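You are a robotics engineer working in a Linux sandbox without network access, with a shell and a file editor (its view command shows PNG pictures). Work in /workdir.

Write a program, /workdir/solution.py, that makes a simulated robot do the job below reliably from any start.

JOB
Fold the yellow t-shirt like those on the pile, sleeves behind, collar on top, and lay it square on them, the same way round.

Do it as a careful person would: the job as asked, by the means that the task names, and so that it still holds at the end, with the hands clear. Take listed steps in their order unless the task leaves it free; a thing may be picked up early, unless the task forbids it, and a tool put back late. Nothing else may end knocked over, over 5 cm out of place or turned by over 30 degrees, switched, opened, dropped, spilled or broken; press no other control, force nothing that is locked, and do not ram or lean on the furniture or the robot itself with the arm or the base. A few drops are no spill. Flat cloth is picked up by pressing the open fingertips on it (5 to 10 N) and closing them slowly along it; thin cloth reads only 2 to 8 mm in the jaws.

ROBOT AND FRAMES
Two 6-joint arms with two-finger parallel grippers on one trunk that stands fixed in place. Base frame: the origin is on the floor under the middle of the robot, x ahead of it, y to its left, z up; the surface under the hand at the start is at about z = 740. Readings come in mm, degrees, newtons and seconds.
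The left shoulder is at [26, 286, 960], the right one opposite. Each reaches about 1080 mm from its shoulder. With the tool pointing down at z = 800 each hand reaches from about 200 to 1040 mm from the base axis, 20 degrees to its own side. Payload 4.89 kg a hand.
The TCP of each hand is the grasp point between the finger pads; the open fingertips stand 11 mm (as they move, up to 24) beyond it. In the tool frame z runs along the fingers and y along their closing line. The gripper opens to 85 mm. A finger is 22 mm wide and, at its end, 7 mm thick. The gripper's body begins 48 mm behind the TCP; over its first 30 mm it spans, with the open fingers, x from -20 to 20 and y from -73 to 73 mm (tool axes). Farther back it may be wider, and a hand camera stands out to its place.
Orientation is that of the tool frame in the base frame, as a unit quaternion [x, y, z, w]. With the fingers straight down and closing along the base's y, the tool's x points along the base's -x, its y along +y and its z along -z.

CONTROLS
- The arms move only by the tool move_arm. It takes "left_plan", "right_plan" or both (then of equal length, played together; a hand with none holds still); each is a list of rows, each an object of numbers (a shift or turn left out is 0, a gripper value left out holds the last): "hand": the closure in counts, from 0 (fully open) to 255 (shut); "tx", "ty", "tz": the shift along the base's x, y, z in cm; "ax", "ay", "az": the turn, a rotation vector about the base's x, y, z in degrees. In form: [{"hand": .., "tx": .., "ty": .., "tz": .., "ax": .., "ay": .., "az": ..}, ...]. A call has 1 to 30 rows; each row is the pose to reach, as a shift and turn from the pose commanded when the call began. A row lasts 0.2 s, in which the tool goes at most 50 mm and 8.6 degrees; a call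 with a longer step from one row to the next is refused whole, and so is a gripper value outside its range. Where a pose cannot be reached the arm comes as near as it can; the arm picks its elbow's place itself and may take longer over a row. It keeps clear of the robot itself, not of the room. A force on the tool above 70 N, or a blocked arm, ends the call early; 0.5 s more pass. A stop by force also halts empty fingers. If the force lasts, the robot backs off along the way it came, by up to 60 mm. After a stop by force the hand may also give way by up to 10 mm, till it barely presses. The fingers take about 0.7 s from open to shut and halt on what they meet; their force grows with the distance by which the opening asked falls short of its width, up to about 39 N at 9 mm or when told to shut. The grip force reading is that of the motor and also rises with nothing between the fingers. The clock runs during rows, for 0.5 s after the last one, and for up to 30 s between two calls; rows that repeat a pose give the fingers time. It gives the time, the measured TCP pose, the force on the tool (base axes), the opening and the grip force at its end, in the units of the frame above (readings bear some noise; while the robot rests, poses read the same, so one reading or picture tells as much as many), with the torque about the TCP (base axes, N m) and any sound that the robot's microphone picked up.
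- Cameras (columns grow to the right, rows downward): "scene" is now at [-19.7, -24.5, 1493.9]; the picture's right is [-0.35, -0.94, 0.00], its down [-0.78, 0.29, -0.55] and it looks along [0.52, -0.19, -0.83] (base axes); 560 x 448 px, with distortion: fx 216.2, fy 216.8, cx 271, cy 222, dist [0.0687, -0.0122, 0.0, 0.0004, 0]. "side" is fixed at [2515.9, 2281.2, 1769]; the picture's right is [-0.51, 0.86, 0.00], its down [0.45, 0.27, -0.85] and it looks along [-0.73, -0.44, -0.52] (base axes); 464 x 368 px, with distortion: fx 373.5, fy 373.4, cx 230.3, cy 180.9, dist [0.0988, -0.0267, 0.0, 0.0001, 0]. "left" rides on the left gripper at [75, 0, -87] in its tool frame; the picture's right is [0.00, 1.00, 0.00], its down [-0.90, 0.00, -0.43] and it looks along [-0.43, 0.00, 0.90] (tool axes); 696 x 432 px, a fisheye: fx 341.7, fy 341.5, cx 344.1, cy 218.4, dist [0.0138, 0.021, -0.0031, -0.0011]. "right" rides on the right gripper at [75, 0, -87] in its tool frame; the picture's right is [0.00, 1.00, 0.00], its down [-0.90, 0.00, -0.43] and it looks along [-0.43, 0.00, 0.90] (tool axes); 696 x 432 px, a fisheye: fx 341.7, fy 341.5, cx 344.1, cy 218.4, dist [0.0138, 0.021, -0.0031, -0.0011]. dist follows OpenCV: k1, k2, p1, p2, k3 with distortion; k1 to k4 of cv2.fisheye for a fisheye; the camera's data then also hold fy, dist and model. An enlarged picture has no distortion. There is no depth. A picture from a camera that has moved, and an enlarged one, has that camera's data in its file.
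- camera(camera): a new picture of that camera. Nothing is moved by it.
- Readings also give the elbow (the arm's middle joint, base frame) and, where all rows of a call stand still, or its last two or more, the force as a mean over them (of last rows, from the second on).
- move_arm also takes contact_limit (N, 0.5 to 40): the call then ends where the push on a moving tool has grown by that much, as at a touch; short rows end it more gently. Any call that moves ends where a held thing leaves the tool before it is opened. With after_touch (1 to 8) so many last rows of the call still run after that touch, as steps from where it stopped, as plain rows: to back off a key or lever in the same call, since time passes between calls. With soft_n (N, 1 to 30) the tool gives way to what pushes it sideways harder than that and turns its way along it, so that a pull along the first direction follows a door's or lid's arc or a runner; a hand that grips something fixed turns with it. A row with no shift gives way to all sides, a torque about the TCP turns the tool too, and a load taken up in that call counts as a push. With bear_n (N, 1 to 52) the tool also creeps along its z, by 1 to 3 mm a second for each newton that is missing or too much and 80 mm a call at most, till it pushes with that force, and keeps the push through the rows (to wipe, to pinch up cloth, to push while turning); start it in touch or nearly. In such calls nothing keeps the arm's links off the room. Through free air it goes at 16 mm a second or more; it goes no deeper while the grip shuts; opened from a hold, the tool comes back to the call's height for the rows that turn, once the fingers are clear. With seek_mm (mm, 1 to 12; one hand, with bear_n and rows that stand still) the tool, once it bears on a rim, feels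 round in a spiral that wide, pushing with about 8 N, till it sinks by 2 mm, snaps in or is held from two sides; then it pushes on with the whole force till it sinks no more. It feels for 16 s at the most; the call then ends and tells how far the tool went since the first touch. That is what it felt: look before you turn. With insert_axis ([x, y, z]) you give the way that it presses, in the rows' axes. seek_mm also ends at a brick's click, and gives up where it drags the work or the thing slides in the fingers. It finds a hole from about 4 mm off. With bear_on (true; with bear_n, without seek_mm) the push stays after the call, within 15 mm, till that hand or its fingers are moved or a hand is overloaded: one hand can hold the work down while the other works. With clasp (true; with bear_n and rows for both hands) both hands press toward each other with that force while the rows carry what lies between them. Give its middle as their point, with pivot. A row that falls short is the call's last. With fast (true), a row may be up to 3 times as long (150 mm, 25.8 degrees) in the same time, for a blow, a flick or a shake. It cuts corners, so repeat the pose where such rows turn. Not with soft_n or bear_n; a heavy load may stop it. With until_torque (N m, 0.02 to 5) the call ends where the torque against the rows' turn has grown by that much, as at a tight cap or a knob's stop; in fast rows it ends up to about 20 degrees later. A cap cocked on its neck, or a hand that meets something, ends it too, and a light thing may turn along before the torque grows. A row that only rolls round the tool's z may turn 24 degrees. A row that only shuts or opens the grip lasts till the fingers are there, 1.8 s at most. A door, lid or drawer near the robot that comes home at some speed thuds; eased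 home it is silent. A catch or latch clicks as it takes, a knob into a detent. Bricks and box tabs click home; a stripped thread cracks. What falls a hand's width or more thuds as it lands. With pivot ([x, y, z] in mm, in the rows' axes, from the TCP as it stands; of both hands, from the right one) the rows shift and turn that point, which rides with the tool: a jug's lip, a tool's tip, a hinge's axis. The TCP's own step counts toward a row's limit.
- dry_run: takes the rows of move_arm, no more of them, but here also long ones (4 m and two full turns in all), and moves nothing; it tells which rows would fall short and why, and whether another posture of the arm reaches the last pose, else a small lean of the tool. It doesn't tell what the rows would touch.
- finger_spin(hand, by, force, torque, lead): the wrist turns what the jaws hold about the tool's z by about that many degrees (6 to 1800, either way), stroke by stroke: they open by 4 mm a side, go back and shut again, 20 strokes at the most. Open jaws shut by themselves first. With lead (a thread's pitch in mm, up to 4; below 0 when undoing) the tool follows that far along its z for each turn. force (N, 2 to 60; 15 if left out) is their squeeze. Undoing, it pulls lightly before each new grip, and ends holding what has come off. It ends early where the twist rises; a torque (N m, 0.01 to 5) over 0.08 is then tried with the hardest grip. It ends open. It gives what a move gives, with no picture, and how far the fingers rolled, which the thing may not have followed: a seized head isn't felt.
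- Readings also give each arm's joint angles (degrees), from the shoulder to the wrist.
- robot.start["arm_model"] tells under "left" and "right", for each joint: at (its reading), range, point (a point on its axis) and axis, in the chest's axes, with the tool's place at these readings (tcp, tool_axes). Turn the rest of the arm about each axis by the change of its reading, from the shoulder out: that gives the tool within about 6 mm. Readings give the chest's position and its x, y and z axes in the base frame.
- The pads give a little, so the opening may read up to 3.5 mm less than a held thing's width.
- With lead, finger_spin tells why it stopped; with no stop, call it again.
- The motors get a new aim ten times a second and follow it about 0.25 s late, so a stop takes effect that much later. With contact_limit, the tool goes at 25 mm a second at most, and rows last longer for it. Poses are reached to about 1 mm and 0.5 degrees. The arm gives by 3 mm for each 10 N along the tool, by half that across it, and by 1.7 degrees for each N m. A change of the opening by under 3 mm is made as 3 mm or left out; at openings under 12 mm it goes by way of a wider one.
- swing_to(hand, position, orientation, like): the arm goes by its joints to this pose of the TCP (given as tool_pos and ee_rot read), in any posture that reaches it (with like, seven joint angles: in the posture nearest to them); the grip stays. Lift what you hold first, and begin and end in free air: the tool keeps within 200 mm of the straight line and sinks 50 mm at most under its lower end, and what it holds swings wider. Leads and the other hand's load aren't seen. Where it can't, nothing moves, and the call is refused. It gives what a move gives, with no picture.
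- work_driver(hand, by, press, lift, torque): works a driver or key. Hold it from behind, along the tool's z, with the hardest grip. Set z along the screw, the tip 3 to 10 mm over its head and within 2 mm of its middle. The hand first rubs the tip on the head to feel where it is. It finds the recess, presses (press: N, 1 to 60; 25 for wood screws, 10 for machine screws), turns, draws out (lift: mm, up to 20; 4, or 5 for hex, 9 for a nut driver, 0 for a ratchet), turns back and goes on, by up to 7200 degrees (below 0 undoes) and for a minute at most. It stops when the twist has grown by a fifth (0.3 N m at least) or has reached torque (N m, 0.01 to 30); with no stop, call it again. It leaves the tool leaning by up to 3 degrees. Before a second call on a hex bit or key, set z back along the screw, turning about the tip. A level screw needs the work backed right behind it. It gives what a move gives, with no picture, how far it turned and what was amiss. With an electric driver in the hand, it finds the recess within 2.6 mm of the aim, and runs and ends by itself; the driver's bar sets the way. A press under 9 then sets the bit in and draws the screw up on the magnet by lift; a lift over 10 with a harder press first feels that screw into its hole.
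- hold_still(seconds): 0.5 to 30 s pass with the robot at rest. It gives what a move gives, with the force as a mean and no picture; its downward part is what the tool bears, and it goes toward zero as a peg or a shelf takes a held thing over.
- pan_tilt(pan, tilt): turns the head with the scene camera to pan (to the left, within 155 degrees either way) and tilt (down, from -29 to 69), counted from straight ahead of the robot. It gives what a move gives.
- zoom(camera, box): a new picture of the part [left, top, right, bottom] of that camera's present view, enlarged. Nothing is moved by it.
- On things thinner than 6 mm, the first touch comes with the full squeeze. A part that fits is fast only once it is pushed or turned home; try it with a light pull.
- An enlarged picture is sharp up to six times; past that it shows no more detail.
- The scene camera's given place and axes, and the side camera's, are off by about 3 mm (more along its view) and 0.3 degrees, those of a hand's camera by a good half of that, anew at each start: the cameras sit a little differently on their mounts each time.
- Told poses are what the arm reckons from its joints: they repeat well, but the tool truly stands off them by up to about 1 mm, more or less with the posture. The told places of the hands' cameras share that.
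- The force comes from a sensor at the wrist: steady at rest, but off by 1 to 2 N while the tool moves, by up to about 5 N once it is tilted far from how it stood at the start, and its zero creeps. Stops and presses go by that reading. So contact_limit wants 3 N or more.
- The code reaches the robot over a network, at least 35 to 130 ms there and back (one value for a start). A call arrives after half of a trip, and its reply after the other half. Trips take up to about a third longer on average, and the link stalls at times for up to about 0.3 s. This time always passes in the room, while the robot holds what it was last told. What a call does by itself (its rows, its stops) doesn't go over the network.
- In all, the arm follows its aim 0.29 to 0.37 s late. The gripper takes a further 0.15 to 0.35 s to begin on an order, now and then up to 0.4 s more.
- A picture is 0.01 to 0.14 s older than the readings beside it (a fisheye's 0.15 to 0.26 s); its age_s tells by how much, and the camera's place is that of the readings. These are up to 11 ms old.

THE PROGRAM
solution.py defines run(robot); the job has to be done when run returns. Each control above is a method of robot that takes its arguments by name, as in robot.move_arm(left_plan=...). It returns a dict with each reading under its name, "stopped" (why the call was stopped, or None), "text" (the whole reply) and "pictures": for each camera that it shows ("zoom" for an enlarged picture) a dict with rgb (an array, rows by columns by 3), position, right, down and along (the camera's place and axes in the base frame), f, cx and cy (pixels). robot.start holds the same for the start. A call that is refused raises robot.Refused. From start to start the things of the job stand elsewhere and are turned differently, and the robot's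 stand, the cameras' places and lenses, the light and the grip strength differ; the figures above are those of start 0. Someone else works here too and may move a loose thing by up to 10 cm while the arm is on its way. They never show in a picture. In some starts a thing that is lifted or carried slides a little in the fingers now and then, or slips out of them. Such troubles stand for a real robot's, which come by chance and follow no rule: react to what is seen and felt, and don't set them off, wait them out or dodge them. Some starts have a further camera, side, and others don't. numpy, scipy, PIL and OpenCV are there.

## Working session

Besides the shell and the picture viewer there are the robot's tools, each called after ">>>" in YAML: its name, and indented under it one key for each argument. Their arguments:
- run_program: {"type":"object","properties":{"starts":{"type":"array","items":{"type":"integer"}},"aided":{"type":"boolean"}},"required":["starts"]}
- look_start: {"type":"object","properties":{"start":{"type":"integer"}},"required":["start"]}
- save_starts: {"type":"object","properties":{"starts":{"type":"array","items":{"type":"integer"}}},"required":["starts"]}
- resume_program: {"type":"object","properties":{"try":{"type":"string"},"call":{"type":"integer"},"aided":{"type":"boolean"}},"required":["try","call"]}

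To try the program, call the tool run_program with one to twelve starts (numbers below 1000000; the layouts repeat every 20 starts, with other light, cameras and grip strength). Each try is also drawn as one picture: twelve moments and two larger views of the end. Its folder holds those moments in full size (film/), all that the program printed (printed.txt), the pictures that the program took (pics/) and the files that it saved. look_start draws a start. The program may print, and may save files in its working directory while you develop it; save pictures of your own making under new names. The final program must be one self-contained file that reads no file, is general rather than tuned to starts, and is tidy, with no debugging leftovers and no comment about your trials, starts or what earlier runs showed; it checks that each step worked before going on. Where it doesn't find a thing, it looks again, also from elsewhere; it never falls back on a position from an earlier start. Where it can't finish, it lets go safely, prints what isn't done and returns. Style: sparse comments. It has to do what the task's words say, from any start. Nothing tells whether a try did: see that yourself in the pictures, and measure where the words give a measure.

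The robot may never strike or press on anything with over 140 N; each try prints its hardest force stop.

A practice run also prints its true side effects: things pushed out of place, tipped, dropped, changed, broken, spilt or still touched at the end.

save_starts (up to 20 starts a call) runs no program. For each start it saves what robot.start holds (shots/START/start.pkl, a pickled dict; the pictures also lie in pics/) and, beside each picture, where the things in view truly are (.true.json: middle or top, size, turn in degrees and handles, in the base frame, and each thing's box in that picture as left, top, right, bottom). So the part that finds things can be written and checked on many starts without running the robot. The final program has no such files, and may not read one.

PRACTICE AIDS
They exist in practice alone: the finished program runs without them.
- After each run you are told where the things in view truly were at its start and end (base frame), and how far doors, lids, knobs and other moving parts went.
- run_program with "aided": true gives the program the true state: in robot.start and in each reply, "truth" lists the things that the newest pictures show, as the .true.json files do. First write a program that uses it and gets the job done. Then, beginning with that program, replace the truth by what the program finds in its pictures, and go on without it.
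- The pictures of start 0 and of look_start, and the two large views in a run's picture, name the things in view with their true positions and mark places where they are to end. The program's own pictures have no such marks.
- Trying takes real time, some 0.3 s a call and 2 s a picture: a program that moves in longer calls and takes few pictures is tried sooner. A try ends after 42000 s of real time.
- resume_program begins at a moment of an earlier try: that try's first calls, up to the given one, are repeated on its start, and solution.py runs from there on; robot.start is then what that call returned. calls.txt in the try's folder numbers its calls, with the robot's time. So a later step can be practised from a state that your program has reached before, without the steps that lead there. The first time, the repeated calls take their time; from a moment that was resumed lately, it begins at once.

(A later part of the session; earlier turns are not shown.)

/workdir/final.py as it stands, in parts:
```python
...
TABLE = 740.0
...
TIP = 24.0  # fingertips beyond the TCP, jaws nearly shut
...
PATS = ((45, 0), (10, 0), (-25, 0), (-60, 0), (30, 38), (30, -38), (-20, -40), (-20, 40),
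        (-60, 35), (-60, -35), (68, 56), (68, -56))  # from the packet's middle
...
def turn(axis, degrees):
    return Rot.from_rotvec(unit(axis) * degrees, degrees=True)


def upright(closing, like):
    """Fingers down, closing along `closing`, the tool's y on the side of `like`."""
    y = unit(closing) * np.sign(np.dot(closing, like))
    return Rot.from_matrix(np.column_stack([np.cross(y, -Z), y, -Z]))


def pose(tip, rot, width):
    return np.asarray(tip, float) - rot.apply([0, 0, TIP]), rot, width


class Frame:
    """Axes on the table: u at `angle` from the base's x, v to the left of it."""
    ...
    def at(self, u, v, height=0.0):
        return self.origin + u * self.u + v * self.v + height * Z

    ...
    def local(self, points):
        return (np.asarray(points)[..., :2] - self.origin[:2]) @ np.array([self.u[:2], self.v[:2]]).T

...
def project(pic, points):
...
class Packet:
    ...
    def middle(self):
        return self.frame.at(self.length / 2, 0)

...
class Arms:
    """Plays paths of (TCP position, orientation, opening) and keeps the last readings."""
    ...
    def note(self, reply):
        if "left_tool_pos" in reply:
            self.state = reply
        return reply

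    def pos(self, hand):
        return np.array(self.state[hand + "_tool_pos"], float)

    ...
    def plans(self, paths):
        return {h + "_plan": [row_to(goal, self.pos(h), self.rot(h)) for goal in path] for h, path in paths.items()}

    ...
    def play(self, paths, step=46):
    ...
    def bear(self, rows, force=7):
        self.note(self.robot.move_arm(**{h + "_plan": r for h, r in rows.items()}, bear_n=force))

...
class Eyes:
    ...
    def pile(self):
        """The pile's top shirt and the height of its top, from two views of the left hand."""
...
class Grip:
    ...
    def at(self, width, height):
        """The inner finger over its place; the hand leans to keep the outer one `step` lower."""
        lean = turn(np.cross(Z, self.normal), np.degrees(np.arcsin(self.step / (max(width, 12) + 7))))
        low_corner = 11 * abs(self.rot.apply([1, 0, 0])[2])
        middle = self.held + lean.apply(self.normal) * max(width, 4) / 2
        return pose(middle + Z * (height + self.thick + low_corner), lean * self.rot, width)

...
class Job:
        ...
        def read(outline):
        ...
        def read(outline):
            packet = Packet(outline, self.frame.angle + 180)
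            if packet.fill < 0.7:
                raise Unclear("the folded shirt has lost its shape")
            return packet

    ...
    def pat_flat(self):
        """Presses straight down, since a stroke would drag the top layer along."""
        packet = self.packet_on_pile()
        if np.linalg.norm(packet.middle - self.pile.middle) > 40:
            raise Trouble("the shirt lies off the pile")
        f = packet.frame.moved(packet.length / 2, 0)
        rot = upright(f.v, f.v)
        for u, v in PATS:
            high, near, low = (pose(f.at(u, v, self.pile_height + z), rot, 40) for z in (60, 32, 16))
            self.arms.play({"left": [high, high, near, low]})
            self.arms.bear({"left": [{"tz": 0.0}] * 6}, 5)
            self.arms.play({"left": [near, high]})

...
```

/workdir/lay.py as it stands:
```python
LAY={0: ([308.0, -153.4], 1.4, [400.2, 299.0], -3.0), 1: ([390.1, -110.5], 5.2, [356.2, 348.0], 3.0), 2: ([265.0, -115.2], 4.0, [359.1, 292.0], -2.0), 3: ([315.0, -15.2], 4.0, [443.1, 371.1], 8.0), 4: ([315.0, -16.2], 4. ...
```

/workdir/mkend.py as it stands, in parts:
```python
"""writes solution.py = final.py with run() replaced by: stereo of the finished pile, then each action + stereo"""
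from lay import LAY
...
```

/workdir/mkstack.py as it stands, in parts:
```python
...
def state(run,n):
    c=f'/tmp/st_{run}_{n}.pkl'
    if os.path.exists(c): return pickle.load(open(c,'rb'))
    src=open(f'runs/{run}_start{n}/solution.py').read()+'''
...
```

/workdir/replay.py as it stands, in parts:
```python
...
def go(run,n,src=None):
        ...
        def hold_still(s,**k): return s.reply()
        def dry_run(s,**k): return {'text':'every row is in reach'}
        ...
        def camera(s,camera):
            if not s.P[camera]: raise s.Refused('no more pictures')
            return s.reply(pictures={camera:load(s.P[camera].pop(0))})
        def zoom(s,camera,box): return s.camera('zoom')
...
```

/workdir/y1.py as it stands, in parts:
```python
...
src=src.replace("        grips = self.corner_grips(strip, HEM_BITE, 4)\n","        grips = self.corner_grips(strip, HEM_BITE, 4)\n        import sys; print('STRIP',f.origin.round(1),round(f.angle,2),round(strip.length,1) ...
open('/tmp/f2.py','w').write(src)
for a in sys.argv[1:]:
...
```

View /workdir/v/b.png

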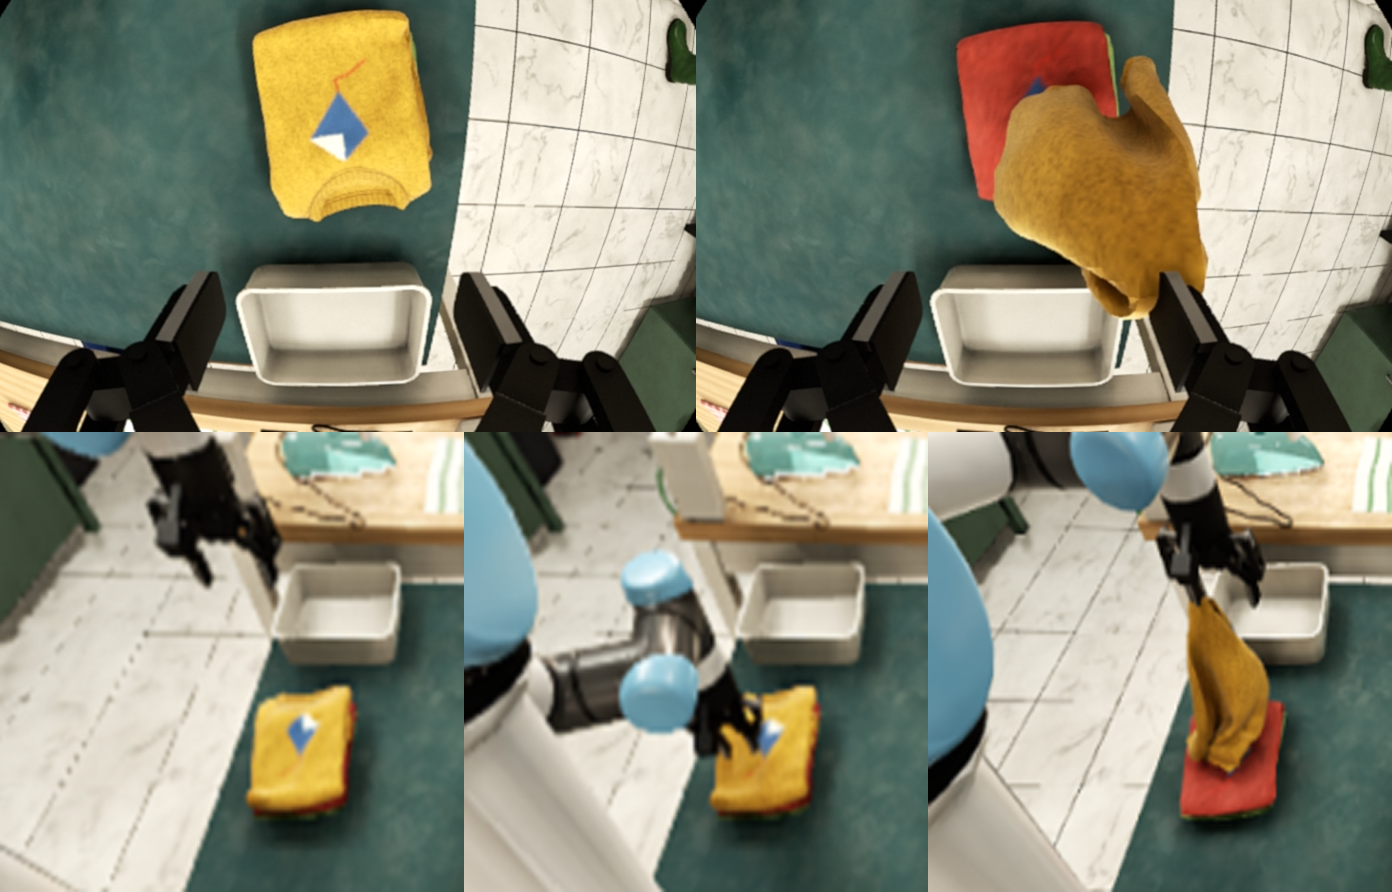

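```bash
cd /workdir && cat > y4.py <<'E'
import replay,sys
src=open('final.py').read()
src=src.replace("        rot = upright(f.v, f.v)\n        for u, v in PATS:","        import sys; print('PAT',f.origin.tolist(),f.angle,self.pile_height,self.pile.middle.tolist(),self.pile.frame.angle,file=sys.stderr)\n        rot = upright(f.v, f.v)\n        for u, v in PATS:")
open('/tmp/f2.py','w').write(src)
for a in sys.argv[1:]:
    r,n=a.split(':'); replay.go(r,n,'/tmp/f2.py')
E
python3 y4.py 085:74004 2>&1 | cut -c1-300; cat mkend.py | head -50
```

```text
PAT [525.9751300458723, 374.2196027056798, 740.0] 9.206480370856667 47.36103481546729 [526.3056937470799, 374.21788577203984, 740.0] 8.226425386808671
74004 {off: [-5,-2,-2,0,-7,-10,-16,-11],pile: (-2,-2,0.2,47),side: [81,74],pk: (238,171,0.92),skew: (5.9),mid: [78,55,41],w: [1,185,217],v: (-72,150),u: (23,260)} 
"""writes solution.py = final.py with run() replaced by: stereo of the finished pile, then each action + stereo"""
from lay import LAY
def make(start,*actions):
    s=open('final.py').read(); s=s[:s.index('def run(robot):')]
    s+=f'''
def stereo(job,f):
    a,r=job.arms,job.arms.robot
    m=f.at(115,0,55)
    for side in (-70,0):
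        a.play({{"left":[(np.array([m[0]+15,m[1]+side,TABLE+345]),DOWN,85)]}}); a.settle()
        p=a.note(r.camera(camera="left"))["pictures"]["left"]; col,row=project(p,m)
        r.zoom(camera="left",box=[int(col-135),max(0,int(row-135)),int(col+135),int(row+135)])
    a.park()
    p=a.note(r.camera(camera="scene"))["pictures"]["scene"]; col,row=project(p,m)
    r.zoom(camera="scene",box=[int(col-50),int(row-46),int(col+50),int(row+46)])
def run(robot):
    job=Job(robot); a=job.arms; f=Frame(*{LAY[start%20][2:]!r})
    stereo(job,f)
'''
    for act in actions: s+=act.rstrip()+'\n    a.park(); stereo(job,f)\n'
    open('solution.py','w').write(s)
def stroke(p,q,h,hand="left",step=20,width=0):
    return f'''
    p,q=f.at({p[0]},{p[1]},42+{h}),f.at({q[0]},{q[1]},42+{h}); rot=upright(q-p,f.v+0.1*f.u)
    a.play({{"{hand}":[pose(p+70*Z,rot,{width})]}})
    a.play({{"{hand}":[pose(x,rot,{width}) for x in (p,p)]}},{step}); print(a.state["{hand}_force"])
    a.play({{"{hand}":[pose(x,rot,{width}) for x in (q,q+70*Z)]}},{step})
'''
def pats(places,width=70,force=4,hand="left"):
    return f'''
    rot=upright(f.v,f.v)
    for u,v in {places!r}:
        a.play({{"{hand}":[pose(f.at(u,v,42+z),rot,{width}) for z in (55,55,14)]}})
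        a.bear({{"{hand}":[{{"tz":0.0}}]*4}},{force}); print(u,v,a.state["{hand}_force"],round(a.pos("{hand}")[2]-782-TIP,1))
        a.play({{"{hand}":[pose(f.at(u,v,42+55),rot,{width})]}},25)
'''
def pats2(places,width=40,force=5,rows=5,hand="left"):
    return f'''
    rot=upright(f.v,f.v)
    for u,v in {places!r}:
        a.play({{"{hand}":[pose(f.at(u,v,42+z),rot,{width}) for z in (55,55,30,15)]}})
        a.bear({{"{hand}":[{{"tz":0.0}}]*{rows}}},{force}); print(u,v,a.state["{hand}_force"][2],round(a.pos("{hand}")[2]-782-TIP,1),end=" | ")
        a.play({{"{hand}":[pose(f.at(u,v,42+55),rot,{width})]}},25)
'''
A=[pats2([(160,0),(125,0),(90,0),(55,0)]),pats2([(145,35),(145,-35),(55,-35),(55,35)])]
def nudge(u,v,dv,force=2,width=40,hand="left"):
    return f'''
    rot=upright(f.v,f.v)
    a.play({{"{hand}":[pose(f.at({u},{v},42+z),rot,{width}) for z in (60,60,32,18)]}})
    a.bear({{"{hand}":[{{"tz":0.0}}]*6}},{force}); print(a.state["{hand}_force"],round(a.pos("{hand}")[2]-782-TIP,1))
```

```bash
cd /workdir && cat > mksnag.py <<'E'
import sys
def make(body):
    s=open('final.py').read(); s=s[:s.index('def run(robot):')]
    s+='''
F=Frame((525.975,374.22),9.206); PH=47.36; ROT=upright(F.v,F.v)
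def go(a,u,v,zs,w=40,step=46): a.play({"left":[pose(F.at(u,v,PH+z),ROT,w) for z in zs]},step)
def say(a,tag):
    s=a.state; print(tag,F.local(a.pos("left")).round(1),round(a.pos("left")[2]-TIP-TABLE-PH,1),s["left_force"],s["left_wrist_torque"],s["left_grip_width"],s["left_gripper_force"])
def look(a,tag):
    r=a.robot; a.note(r.hold_still(seconds=0.6)); say(a,tag)
    r.camera(camera="left")
    p=r.camera(camera="scene")["pictures"]["scene"]; col,row=project(p,F.at(-20,0,80))
    r.zoom(camera="scene",box=[int(col-45),int(row-42),int(col+45),int(row+42)])
def run(robot):
    a=Arms(robot); say(a,"start")
'''+body
    open('solution.py','w').write(s)
E
python3 - <<'E'
import sys; sys.path.insert(0,'/workdir')
import os; os.chdir('/workdir')
import mksnag
mksnag.make('''
    look(a,"low")
    go(a,-60,35,(32,60)); say(a,"lifted"); look(a,"high")
    go(a,-60,35,(90,)); look(a,"higher")
''')
E
python3 -c "import solution"
```

```text
(no output)
```

>>> resume_program:
  try: "085_start74004"
  call: 154

```text
start 74004: the program ran to its end; ended at 200 s after 14 calls; force stops 0; side effects: child tee is still touched; picture: runs/086_start74004/film.png
truly, at the start (base frame, mm): yellow t-shirt middle [534.0, 0.0, 742.0], its own corners (two of the hem, then the upper outer ends) [[753.0, 182.0, 742.0], [777.0, -150.0, 742.0], [437.0, -260.0, 743.0], [402.0, 243.0, 743.0]], the middle of its top edge [332.0, -15.0, 742.0], 100% lying open; folded t-shirt middle [528.0, 377.0, 771.0], turned -82.0 degrees; folded t-shirt middle [540.0, 387.0, 750.0], turned -85.0 degrees; jam jar middle [593.0, -409.0, 773.0], turned -90.0 degrees; washing basket middle [840.0, 365.0, 777.0], turned -88.0 degrees; jam jar middle [514.0, -452.0, 773.0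], turned -90.0 degrees; jam jar middle [593.0, -495.0, 773.0], turned -90.0 degrees; jar clip middle [438.0, -414.0, 760.0], turned -84.0 degrees; jam jar middle [514.0, -538.0, 773.0], turned -90.0 degrees; jar clip middle [438.0, -510.0, 760.0], turned -94.0 degrees; jam jar middle [593.0, -581.0, 773.0], turned -90.0 degrees; jar clip middle [359.0, -462.0, 760.0], turned -97.0 degrees
truly, at the end (base frame, mm): yellow t-shirt middle [514.0, 376.0, 807.0], its own corners (two of the hem, then the upper outer ends) [[584.0, 419.0, 786.0], [585.0, 339.0, 800.0], [564.0, 434.0, 806.0], [568.0, 326.0, 793.0]], the middle of its top edge [625.0, 401.0, 783.0], 25% lying open; folded t-shirt middle [528.0, 377.0, 771.0], turned -82.0 degrees; folded t-shirt middle [540.0, 387.0, 750.0], turned -85.0 degrees; jam jar middle [593.0, -409.0, 773.0], turned -90.0 degrees; jam jar middle [514.0, -452.0, 773.0], turned -90.0 degrees; jam jar middle [593.0, -495.0, 773.0], turned -90.0 degrees; jar clip middle [438.0, -414.0, 760.0], turned -84.0 degrees; jam jar middle [514.0, -538.0, 773.0], turned -90.0 degrees; jam jar middle [593.0, -581.0, 773.0], turned -90.0 degrees; jar clip middle [438.0, -510.0, 760.0], turned -94.0 degrees; jar clip middle [359.0, -462.0, 760.0], turned -97.0 degrees; jar clip middle [438.0, -606.0, 760.0], turned -81.0 degrees; washing basket middle [840.0, 365.0, 777.0], turned -88.0 degrees; jar clip middle [359.0, -558.0, 760.0], turned -87.0 degrees
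start [-59.4  35.4] 7.0 [0.1, -1.0, 0.6] [0.33, 0.05, 0.02] 39.9 0.1
low [-59.5  35.5] 7.1 [0.2, -0.9, 0.4] [0.32, 0.06, 0.02] 39.9 0.1
lifted [-60.4  34.8] 59.5 [-0.6, -0.6, -0.8] [0.33, -0.04, 0.05] 39.9 0.1
high [-60.3  34.9] 59.6 [-1.0, -0.6, -0.6] [0.32, -0.1, 0.06] 39.9 0.0
higher [-59.9  34.6] 90.6 [0.2, -0.8, -0.8] [0.35, 0.07, -0.01] 39.9 0.1
```

```bash
cd /workdir; cp final.py solution.py; cat > y5.py <<'E'
import cv2,numpy as np,glob,sys
d=sys.argv[1]
L=sorted(glob.glob(d+'/pics/*_left.png')); Zs=sorted(glob.glob(d+'/pics/*_zoom.png'))
n=int(sys.argv[2]); L=L[-n:]; Zs=Zs[-n:]; print(L,Zs)
w=min(520,1560//n)
cv2.imwrite('v/b.png',np.vstack([np.hstack([cv2.resize(cv2.imread(p)[100:,140:560],(w,w*332//420)) for p in L]),np.hstack([cv2.resize(cv2.imread(p),(w,w*84//90)) for p in Zs])]))
E
python3 y5.py runs/086_start74004 3
```

```text
['runs/086_start74004/pics/184_left.png', 'runs/086_start74004/pics/189_left.png', 'runs/086_start74004/pics/194_left.png'] ['runs/086_start74004/pics/186_zoom.png', 'runs/086_start74004/pics/191_zoom.png', 'runs/086_start74004/pics/196_zoom.png']
```

View /workdir/v/b.png

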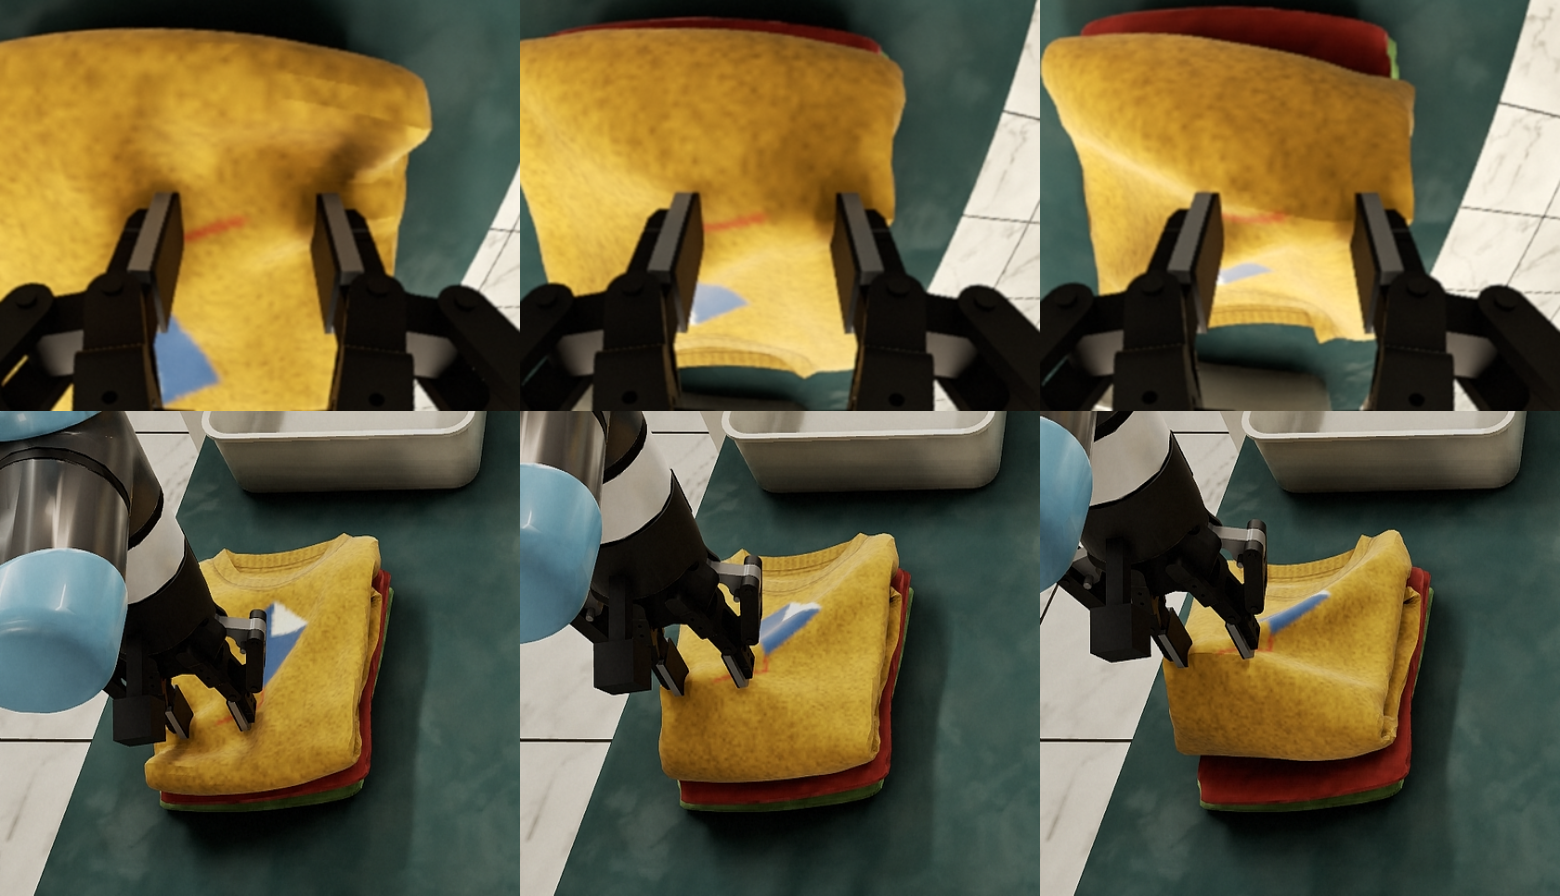

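```bash
cd /workdir && python3 - <<'E'
import mksnag
mksnag.make('''
    go(a,-60,35,(7,7,7),48); go(a,-60,35,(32,60),48); look(a,"opened to 48")
    go(a,-60,35,(32,16),48); a.bear({"left":[{"tz":0.0}]*6},5); say(a,"bear"); go(a,-60,35,(32,60),48); look(a,"patted again")
    go(a,-60,35,(32,20),48); go(a,-60,35,(20,20,20,20),85); go(a,-60,35,(32,60),85); look(a,"opened to 85")
''')
E
```

```text
(no output)
```

>>> resume_program:
  try: "085_start74004"
  call: 154

```text
start 74004: the program ran to its end; ended at 209 s after 20 calls; force stops 0; side effects: child tee is still touched; picture: runs/087_start74004/film.png
truly, at the start (base frame, mm): yellow t-shirt middle [534.0, 0.0, 742.0], its own corners (two of the hem, then the upper outer ends) [[753.0, 182.0, 742.0], [777.0, -150.0, 742.0], [437.0, -260.0, 743.0], [402.0, 243.0, 743.0]], the middle of its top edge [332.0, -15.0, 742.0], 100% lying open; folded t-shirt middle [528.0, 377.0, 771.0], turned -82.0 degrees; folded t-shirt middle [540.0, 387.0, 750.0], turned -85.0 degrees; jam jar middle [593.0, -409.0, 773.0], turned -90.0 degrees; washing basket middle [840.0, 365.0, 777.0], turned -88.0 degrees; jam jar middle [514.0, -452.0, 773.0], turned -90.0 degrees; jam jar middle [593.0, -495.0, 773.0], turned -90.0 degrees; jar clip middle [438.0, -414.0, 760.0], turned -84.0 degrees; jam jar middle [514.0, -538.0, 773.0], turned -90.0 degrees; jar clip middle [438.0, -510.0, 760.0], turned -94.0 degrees; jam jar middle [593.0, -581.0, 773.0], turned -90.0 degrees; jar clip middle [359.0, -462.0, 760.0], turned -97.0 degrees
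truly, at the end (base frame, mm): yellow t-shirt middle [512.0, 383.0, 803.0], its own corners (two of the hem, then the upper outer ends) [[585.0, 421.0, 786.0], [582.0, 340.0, 799.0], [569.0, 436.0, 803.0], [564.0, 328.0, 793.0]], the middle of its top edge [626.0, 400.0, 783.0], 26% lying open; folded t-shirt middle [528.0, 377.0, 771.0], turned -82.0 degrees; folded t-shirt middle [540.0, 387.0, 750.0], turned -85.0 degrees; jam jar middle [593.0, -409.0, 773.0], turned -90.0 degrees; jam jar middle [514.0, -452.0, 773.0], turned -90.0 degrees; jam jar middle [593.0, -495.0, 773.0], turned -90.0 degrees; jar clip middle [438.0, -414.0, 760.0], turned -84.0 degrees; jam jar middle [514.0, -538.0, 773.0], turned -90.0 degrees; jam jar middle [593.0, -581.0, 773.0], turned -90.0 degrees; jar clip middle [438.0, -510.0, 760.0], turned -94.0 degrees; jar clip middle [359.0, -462.0, 760.0], turned -97.0 degrees; washing basket middle [840.0, 365.0, 777.0], turned -88.0 degrees; jar clip middle [438.0, -606.0, 760.0], turned -81.0 degrees; jar clip middle [359.0, -558.0, 760.0], turned -87.0 degrees
start [-59.4  35.4] 7.0 [0.1, -1.0, 0.6] [0.33, 0.05, 0.02] 39.9 0.1
opened to 48 [-60.3  35.2] 60.2 [0.1, -0.1, -1.0] [0.29, 0.07, 0.02] 48.0 0.1
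bear [-60.5  34.3] 6.1 [-0.2, 0.3, 0.1] [0.24, 0.05, 0.03] 48.0 0.3
patted again [-60.3  35.5] 59.7 [0.4, -0.8, -0.6] [0.35, 0.06, -0.07] 48.0 0.0
opened to 85 [-59.8  34.2] 59.8 [-0.3, -0.8, -0.7] [0.34, -0.01, 0.01] 84.9 0.0
```

```bash
cd /workdir; cp final.py solution.py; python3 y5.py runs/087_start74004 3
```

```text
['runs/087_start74004/pics/186_left.png', 'runs/087_start74004/pics/193_left.png', 'runs/087_start74004/pics/200_left.png'] ['runs/087_start74004/pics/188_zoom.png', 'runs/087_start74004/pics/195_zoom.png', 'runs/087_start74004/pics/202_zoom.png']
```

View /workdir/v/b.png

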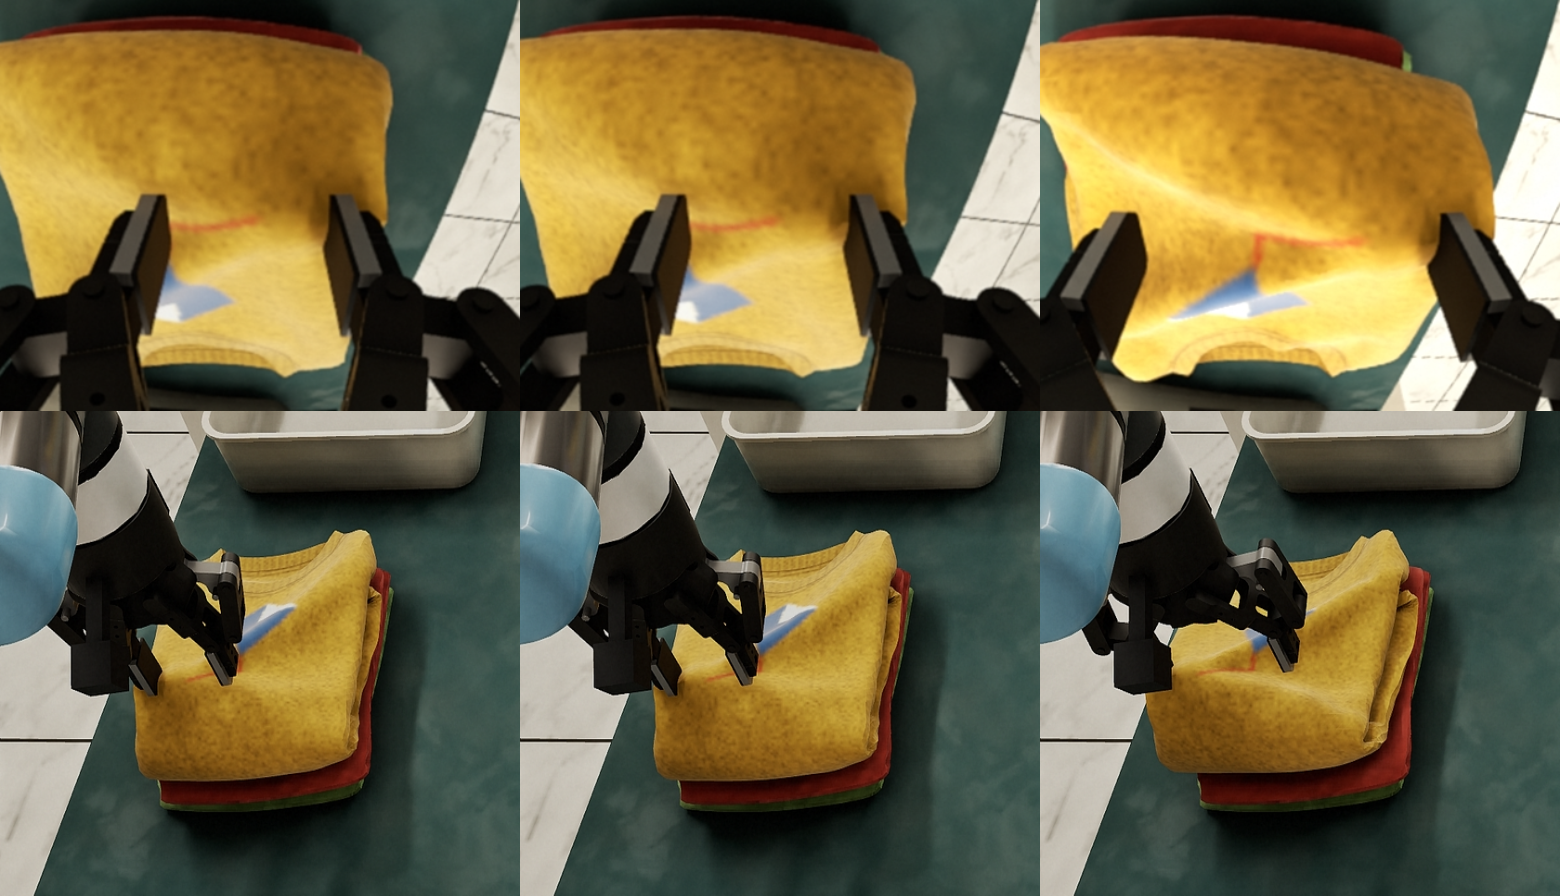

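```bash
cd /workdir && python3 - <<'E'
import mksnag
mksnag.make('''
    # a slide toward the middle while still pressing, then a twist, each followed by a lift
    p=F.at(-60,58,PH+12); 
    def tw(deg,z,tilt=0):
        R=turn(F.v,tilt)*turn(Z,deg); return pose(F.at(-60,58,PH+z)+R.apply(-23*F.v),R*ROT,40)
    a.play({"left":[tw(0,14),tw(35,14),tw(-35,14),tw(0,14),tw(0,60)]}); look(a,"twisted")
    a.play({"left":[tw(0,30),tw(0,30,45),tw(0,30,-45),tw(0,30),tw(0,60)]}); look(a,"tilted")
    R=turn(F.u,-30)*ROT
    a.play({"left":[pose(F.at(-60,45,PH+45),R,40)]})
    R2=turn(F.u,25)*upright(F.u,-F.u)
    hold=[pose(F.at(-60,0,PH+z),R2,40) for z in (110,50,20)]
    print(robot.dry_run(**a.plans({"right":hold}))["text"])
    a.play({"right":hold}); a.bear({"right":[{"tz":0.0}]*8},6); print(a.state["right_force"],a.pos("right")); look(a,"held")
    for z in (60,75,90):
        a.play({"left":[pose(F.at(-60,45,PH+z),R,40)]},10); look(a,"pulled")
''')
E
```

```text
(no output)
```

>>> resume_program:
  try: "085_start74004"
  call: 154

```text
start 74004: the program crashed; ended at 204 s after 6 calls; force stops 0; side effects: child tee is still touched; picture: runs/088_start74004/film.png
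truly, at the start (base frame, mm): yellow t-shirt middle [534.0, 0.0, 742.0], its own corners (two of the hem, then the upper outer ends) [[753.0, 182.0, 742.0], [777.0, -150.0, 742.0], [437.0, -260.0, 743.0], [402.0, 243.0, 743.0]], the middle of its top edge [332.0, -15.0, 742.0], 100% lying open; folded t-shirt middle [528.0, 377.0, 771.0], turned -82.0 degrees; folded t-shirt middle [540.0, 387.0, 750.0], turned -85.0 degrees; jam jar middle [593.0, -409.0, 773.0], turned -90.0 degrees; washing basket middle [840.0, 365.0, 777.0], turned -88.0 degrees; jam jar middle [514.0, -452.0, 773.0], turned -90.0 degrees; jam jar middle [593.0, -495.0, 773.0], turned -90.0 degrees; jar clip middle [438.0, -414.0, 760.0], turned -84.0 degrees; jam jar middle [514.0, -538.0, 773.0], turned -90.0 degrees; jar clip middle [438.0, -510.0, 760.0], turned -94.0 degrees; jam jar middle [593.0, -581.0, 773.0], turned -90.0 degrees; jar clip middle [359.0, -462.0, 760.0], turned -97.0 degrees
truly, at the end (base frame, mm): yellow t-shirt middle [513.0, 375.0, 795.0], its own corners (two of the hem, then the upper outer ends) [[587.0, 416.0, 783.0], [587.0, 337.0, 796.0], [574.0, 430.0, 802.0], [569.0, 324.0, 793.0]], the middle of its top edge [630.0, 392.0, 783.0], 26% lying open; folded t-shirt middle [528.0, 377.0, 771.0], turned -82.0 degrees; folded t-shirt middle [540.0, 387.0, 750.0], turned -85.0 degrees; jam jar middle [593.0, -409.0, 773.0], turned -90.0 degrees; jam jar middle [514.0, -452.0, 773.0], turned -90.0 degrees; jam jar middle [593.0, -495.0, 773.0], turned -90.0 degrees; jar clip middle [438.0, -414.0, 760.0], turned -84.0 degrees; jam jar middle [514.0, -538.0, 773.0], turned -90.0 degrees; jam jar middle [593.0, -581.0, 773.0], turned -90.0 degrees; jar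 clip middle [438.0, -510.0, 760.0], turned -94.0 degrees; jar clip middle [359.0, -462.0, 760.0], turned -97.0 degrees; washing basket middle [840.0, 365.0, 777.0], turned -88.0 degrees; jar clip middle [438.0, -606.0, 760.0], turned -81.0 degrees; jar clip middle [359.0, -558.0, 760.0], turned -87.0 degrees
start [-59.4  35.4] 7.0 [0.1, -1.0, 0.6] [0.33, 0.05, 0.02] 39.9 0.1
twisted [-60.3  34.7] 60.3 [0.0, -0.2, -0.7] [0.3, -0.15, -0.11] 39.9 0.1
Traceback (most recent call last):
  File "solution.py", line 946, in run
    a.play({"left":[tw(0,30),tw(0,30,45),tw(0,30,-45),tw(0,30),tw(0,60)]}); look(a,"tilted")
    ~~~~~~^^^^^^^^^^^^^^^^^^^^^^^^^^^^^^^^^^^^^^^^^^^^^^^^^^^^^^^^^^^^^^^^
  File "solution.py", line 347, in play
    raise Short(f"a move ended {short:.0f} mm short")
<run_path>.Short: a move ended 39 mm short
```

```bash
cd /workdir; cp final.py solution.py; python3 y5.py runs/088_start74004 6
```

```text
['runs/088_start74004/pics/185_left.png'] ['runs/088_start74004/pics/187_zoom.png']
```

View /workdir/v/b.png

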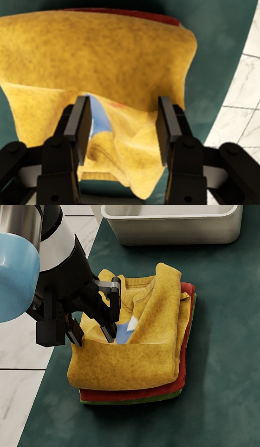

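```bash
cd /workdir && python3 - <<'E'
import mksnag
mksnag.make('''
    R=turn(F.u,-15)*ROT
    a.play({"left":[pose(F.at(-60,35,PH+35),R,40)]})
    R2=turn(F.u,22)*upright(F.u,-F.u)
    hold=[pose(F.at(-60,-25,PH+z),R2,40) for z in (110,50,18)]
    print(robot.dry_run(**a.plans({"right":hold}))["text"])
    a.play({"right":hold}); a.bear({"right":[{"tz":0.0}]*10},6); print(a.state["right_force"],a.pos("right")); look(a,"held")
    for z in (60,80,100):
        a.play({"left":[pose(F.at(-60,35,PH+z),R,40)]},10); look(a,"pulled"); print(a.state["right_force"])
    a.play({"right":hold[1::-1]}); look(a,"off")
''')
E
```

```text
(no output)
```

>>> resume_program:
  try: "085_start74004"
  call: 154

```text
start 74004: the program ran to its end; ended at 215 s after 28 calls; force stops 0; side effects: child tee is still touched; picture: runs/089_start74004/film.png
truly, at the start (base frame, mm): yellow t-shirt middle [534.0, 0.0, 742.0], its own corners (two of the hem, then the upper outer ends) [[753.0, 182.0, 742.0], [777.0, -150.0, 742.0], [437.0, -260.0, 743.0], [402.0, 243.0, 743.0]], the middle of its top edge [332.0, -15.0, 742.0], 100% lying open; folded t-shirt middle [528.0, 377.0, 771.0], turned -82.0 degrees; folded t-shirt middle [540.0, 387.0, 750.0], turned -85.0 degrees; jam jar middle [593.0, -409.0, 773.0], turned -90.0 degrees; washing basket middle [840.0, 365.0, 777.0], turned -88.0 degrees; jam jar middle [514.0, -452.0, 773.0], turned -90.0 degrees; jam jar middle [593.0, -495.0, 773.0], turned -90.0 degrees; jar clip middle [438.0, -414.0, 760.0], turned -84.0 degrees; jam jar middle [514.0, -538.0, 773.0], turned -90.0 degrees; jar clip middle [438.0, -510.0, 760.0], turned -94.0 degrees; jam jar middle [593.0, -581.0, 773.0], turned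 -90.0 degrees; jar clip middle [359.0, -462.0, 760.0], turned -97.0 degrees
truly, at the end (base frame, mm): yellow t-shirt middle [514.0, 377.0, 808.0], its own corners (two of the hem, then the upper outer ends) [[584.0, 420.0, 787.0], [584.0, 340.0, 800.0], [566.0, 434.0, 806.0], [566.0, 327.0, 793.0]], the middle of its top edge [625.0, 398.0, 783.0], 24% lying open; folded t-shirt middle [528.0, 377.0, 771.0], turned -82.0 degrees; folded t-shirt middle [540.0, 387.0, 750.0], turned -85.0 degrees; washing basket middle [840.0, 365.0, 777.0], turned -88.0 degrees
start [-59.4  35.4] 7.0 [0.1, -1.0, 0.6] [0.33, 0.05, 0.02] 39.9 0.1
every row is in reach
[-0.6, -1.4, 4.2] [471.7 336.1 815.5]
held [-60.5  40.9] 33.8 [0.7, -0.5, 0.0] [0.79, 0.21, -0.02] 39.9 0.0
pulled [-60.2  40.6] 59.5 [1.5, -2.1, -1.6] [0.81, 0.29, -0.05] 39.6 0.2
[-0.8, 0.5, 4.7]
pulled [-59.9  40.9] 78.0 [2.0, -4.0, -4.5] [0.78, 0.23, -0.05] 39.6 0.0
[-1.4, 2.9, 6.9]
pulled [-60.8  40.3] 97.1 [1.7, -6.1, -8.5] [0.01, 0.1, -0.02] 39.3 0.0
[-1.0, 5.3, 8.8]
off [-59.5  41.8] 100.2 [0.1, -0.4, -0.7] [0.29, 0.12, 0.1] 39.9 0.1
```

```bash
cd /workdir; cp final.py solution.py; python3 y5.py runs/089_start74004 5
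```

```text
['runs/089_start74004/pics/189_left.png', 'runs/089_start74004/pics/194_left.png', 'runs/089_start74004/pics/199_left.png', 'runs/089_start74004/pics/204_left.png', 'runs/089_start74004/pics/209_left.png'] ['runs/089_start74004/pics/191_zoom.png', 'runs/089_start74004/pics/196_zoom.png', 'runs/089_start74004/pics/201_zoom.png', 'runs/089_start74004/pics/206_zoom.png', 'runs/089_start74004/pics/211_zoom.png']
```

View /workdir/v/b.png

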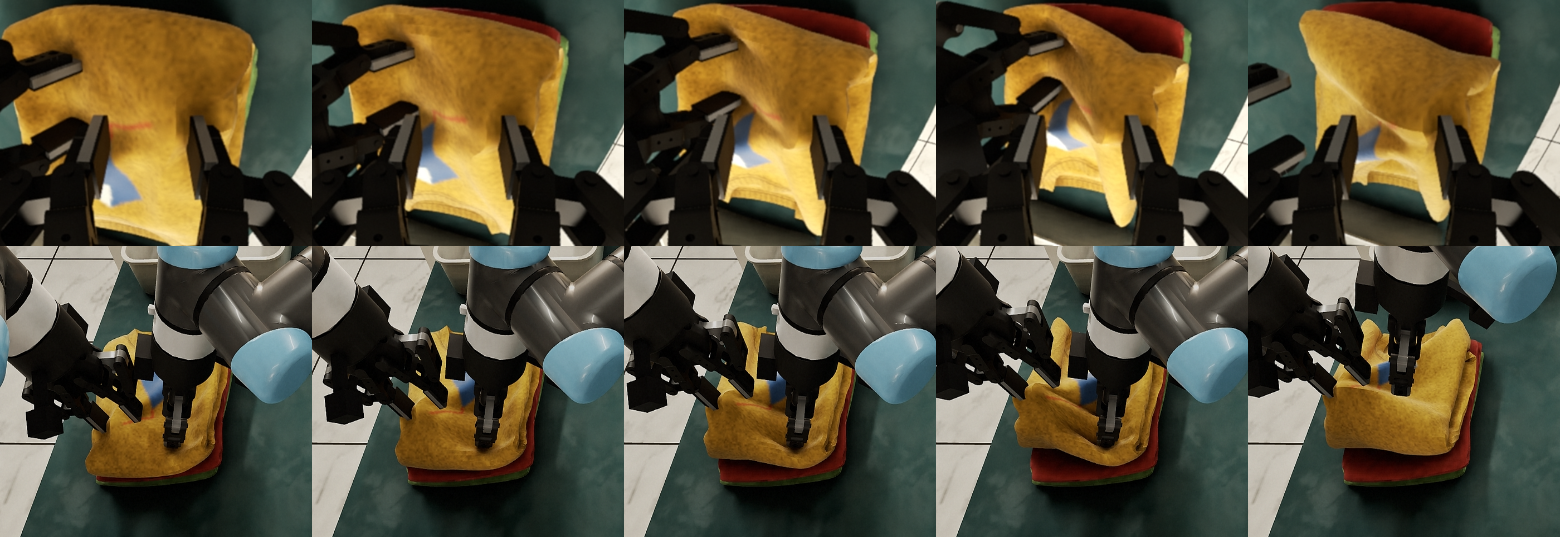

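```bash
cd /workdir && python3 - <<'E'
import mksnag
mksnag.make('''
    go(a,-60,35,(30,))
    for w,v in ((30,40),(20,45),(10,50),(0,53),(0,53),(0,53),(0,53)): go(a,-60,v,(30,),w) if w else None
    go(a,-60,53,(30,30,30,30),0); look(a,"shut")
    go(a,-60,45,(30,30,30,30),28); go(a,-60,45,(60,),28); look(a,"reopened")
    go(a,-60,45,(30,14),28); a.bear({"left":[{"tz":0.0}]*14},9); say(a,"hard press"); go(a,-60,45,(30,60),28); look(a,"pressed hard")
    go(a,-60,45,(25,),28)
    robot.zoom(camera="left",box=[330,230,450,320])
''')
E
```

```text
(no output)
```

>>> resume_program:
  try: "085_start74004"
  call: 154

```text
start 74004: the program ran to its end; ended at 215 s after 24 calls; force stops 0; side effects: child tee is still touched; picture: runs/090_start74004/film.png
truly, at the start (base frame, mm): yellow t-shirt middle [534.0, 0.0, 742.0], its own corners (two of the hem, then the upper outer ends) [[753.0, 182.0, 742.0], [777.0, -150.0, 742.0], [437.0, -260.0, 743.0], [402.0, 243.0, 743.0]], the middle of its top edge [332.0, -15.0, 742.0], 100% lying open; folded t-shirt middle [528.0, 377.0, 771.0], turned -82.0 degrees; folded t-shirt middle [540.0, 387.0, 750.0], turned -85.0 degrees; jam jar middle [593.0, -409.0, 773.0], turned -90.0 degrees; washing basket middle [840.0, 365.0, 777.0], turned -88.0 degrees; jam jar middle [514.0, -452.0, 773.0], turned -90.0 degrees; jam jar middle [593.0, -495.0, 773.0], turned -90.0 degrees; jar clip middle [438.0, -414.0, 760.0], turned -84.0 degrees; jam jar middle [514.0, -538.0, 773.0], turned -90.0 degrees; jar clip middle [438.0, -510.0, 760.0], turned -94.0 degrees; jam jar middle [593.0, -581.0, 773.0], turned -90.0 degrees; jar clip middle [359.0, -462.0, 760.0], turned -97.0 degrees
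truly, at the end (base frame, mm): yellow t-shirt middle [515.0, 375.0, 795.0], its own corners (two of the hem, then the upper outer ends) [[587.0, 416.0, 784.0], [587.0, 338.0, 798.0], [573.0, 431.0, 802.0], [569.0, 324.0, 793.0]], the middle of its top edge [632.0, 396.0, 783.0], 27% lying open; folded t-shirt middle [528.0, 377.0, 771.0], turned -82.0 degrees; folded t-shirt middle [540.0, 387.0, 750.0], turned -85.0 degrees; jam jar middle [593.0, -409.0, 773.0], turned -90.0 degrees; jam jar middle [514.0, -452.0, 773.0], turned -90.0 degrees; jam jar middle [593.0, -495.0, 773.0], turned -90.0 degrees; jar clip middle [438.0, -414.0, 760.0], turned -84.0 degrees; jam jar middle [514.0, -538.0, 773.0], turned -90.0 degrees; jam jar middle [593.0, -581.0, 773.0], turned -90.0 degrees; jar clip middle [438.0, -510.0, 760.0], turned -94.0 degrees; jar clip middle [359.0, -462.0, 760.0], turned -97.0 degrees; washing basket middle [840.0, 365.0, 777.0], turned -88.0 degrees; jar clip middle [438.0, -606.0, 760.0], turned -81.0 degrees; jar clip middle [359.0, -558.0, 760.0], turned -87.0 degrees
start [-59.4  35.4] 7.0 [0.1, -1.0, 0.6] [0.33, 0.05, 0.02] 39.9 0.1
shut [-60.3  53.4] 29.3 [0.3, -1.5, 0.1] [0.49, 0.08, -0.02] 4.5 34.7
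reopened [-60.5  44.3] 60.1 [0.5, -0.5, -0.9] [0.33, 0.14, 0.0] 28.5 0.1
hard press [-59.4  45.3] 2.1 [-1.6, -1.4, 9.0] [0.42, 0.03, 0.01] 28.5 0.9
pressed hard [-60.9  44.7] 56.7 [0.0, -1.3, -0.3] [0.44, 0.05, 0.01] 28.5 0.0
```

```bash
cd /workdir; cp final.py solution.py; python3 - <<'E'
import cv2,numpy as np,glob
d='runs/090_start74004'
L=sorted(glob.glob(d+'/pics/*_left.png')); Zs=sorted(glob.glob(d+'/pics/*_zoom.png')); w=390
cv2.imwrite('v/b.png',np.vstack([np.hstack([cv2.resize(cv2.imread(p)[100:,140:560],(w,308)) for p in L]+[cv2.resize(cv2.imread(Zs[-1]),(w,308))]),np.hstack([cv2.resize(cv2.imread(p),(w,364)) for p in Zs[:3]]+[np.zeros((364,w,3),'u1')])]))
E
```

```text
(no output)
```

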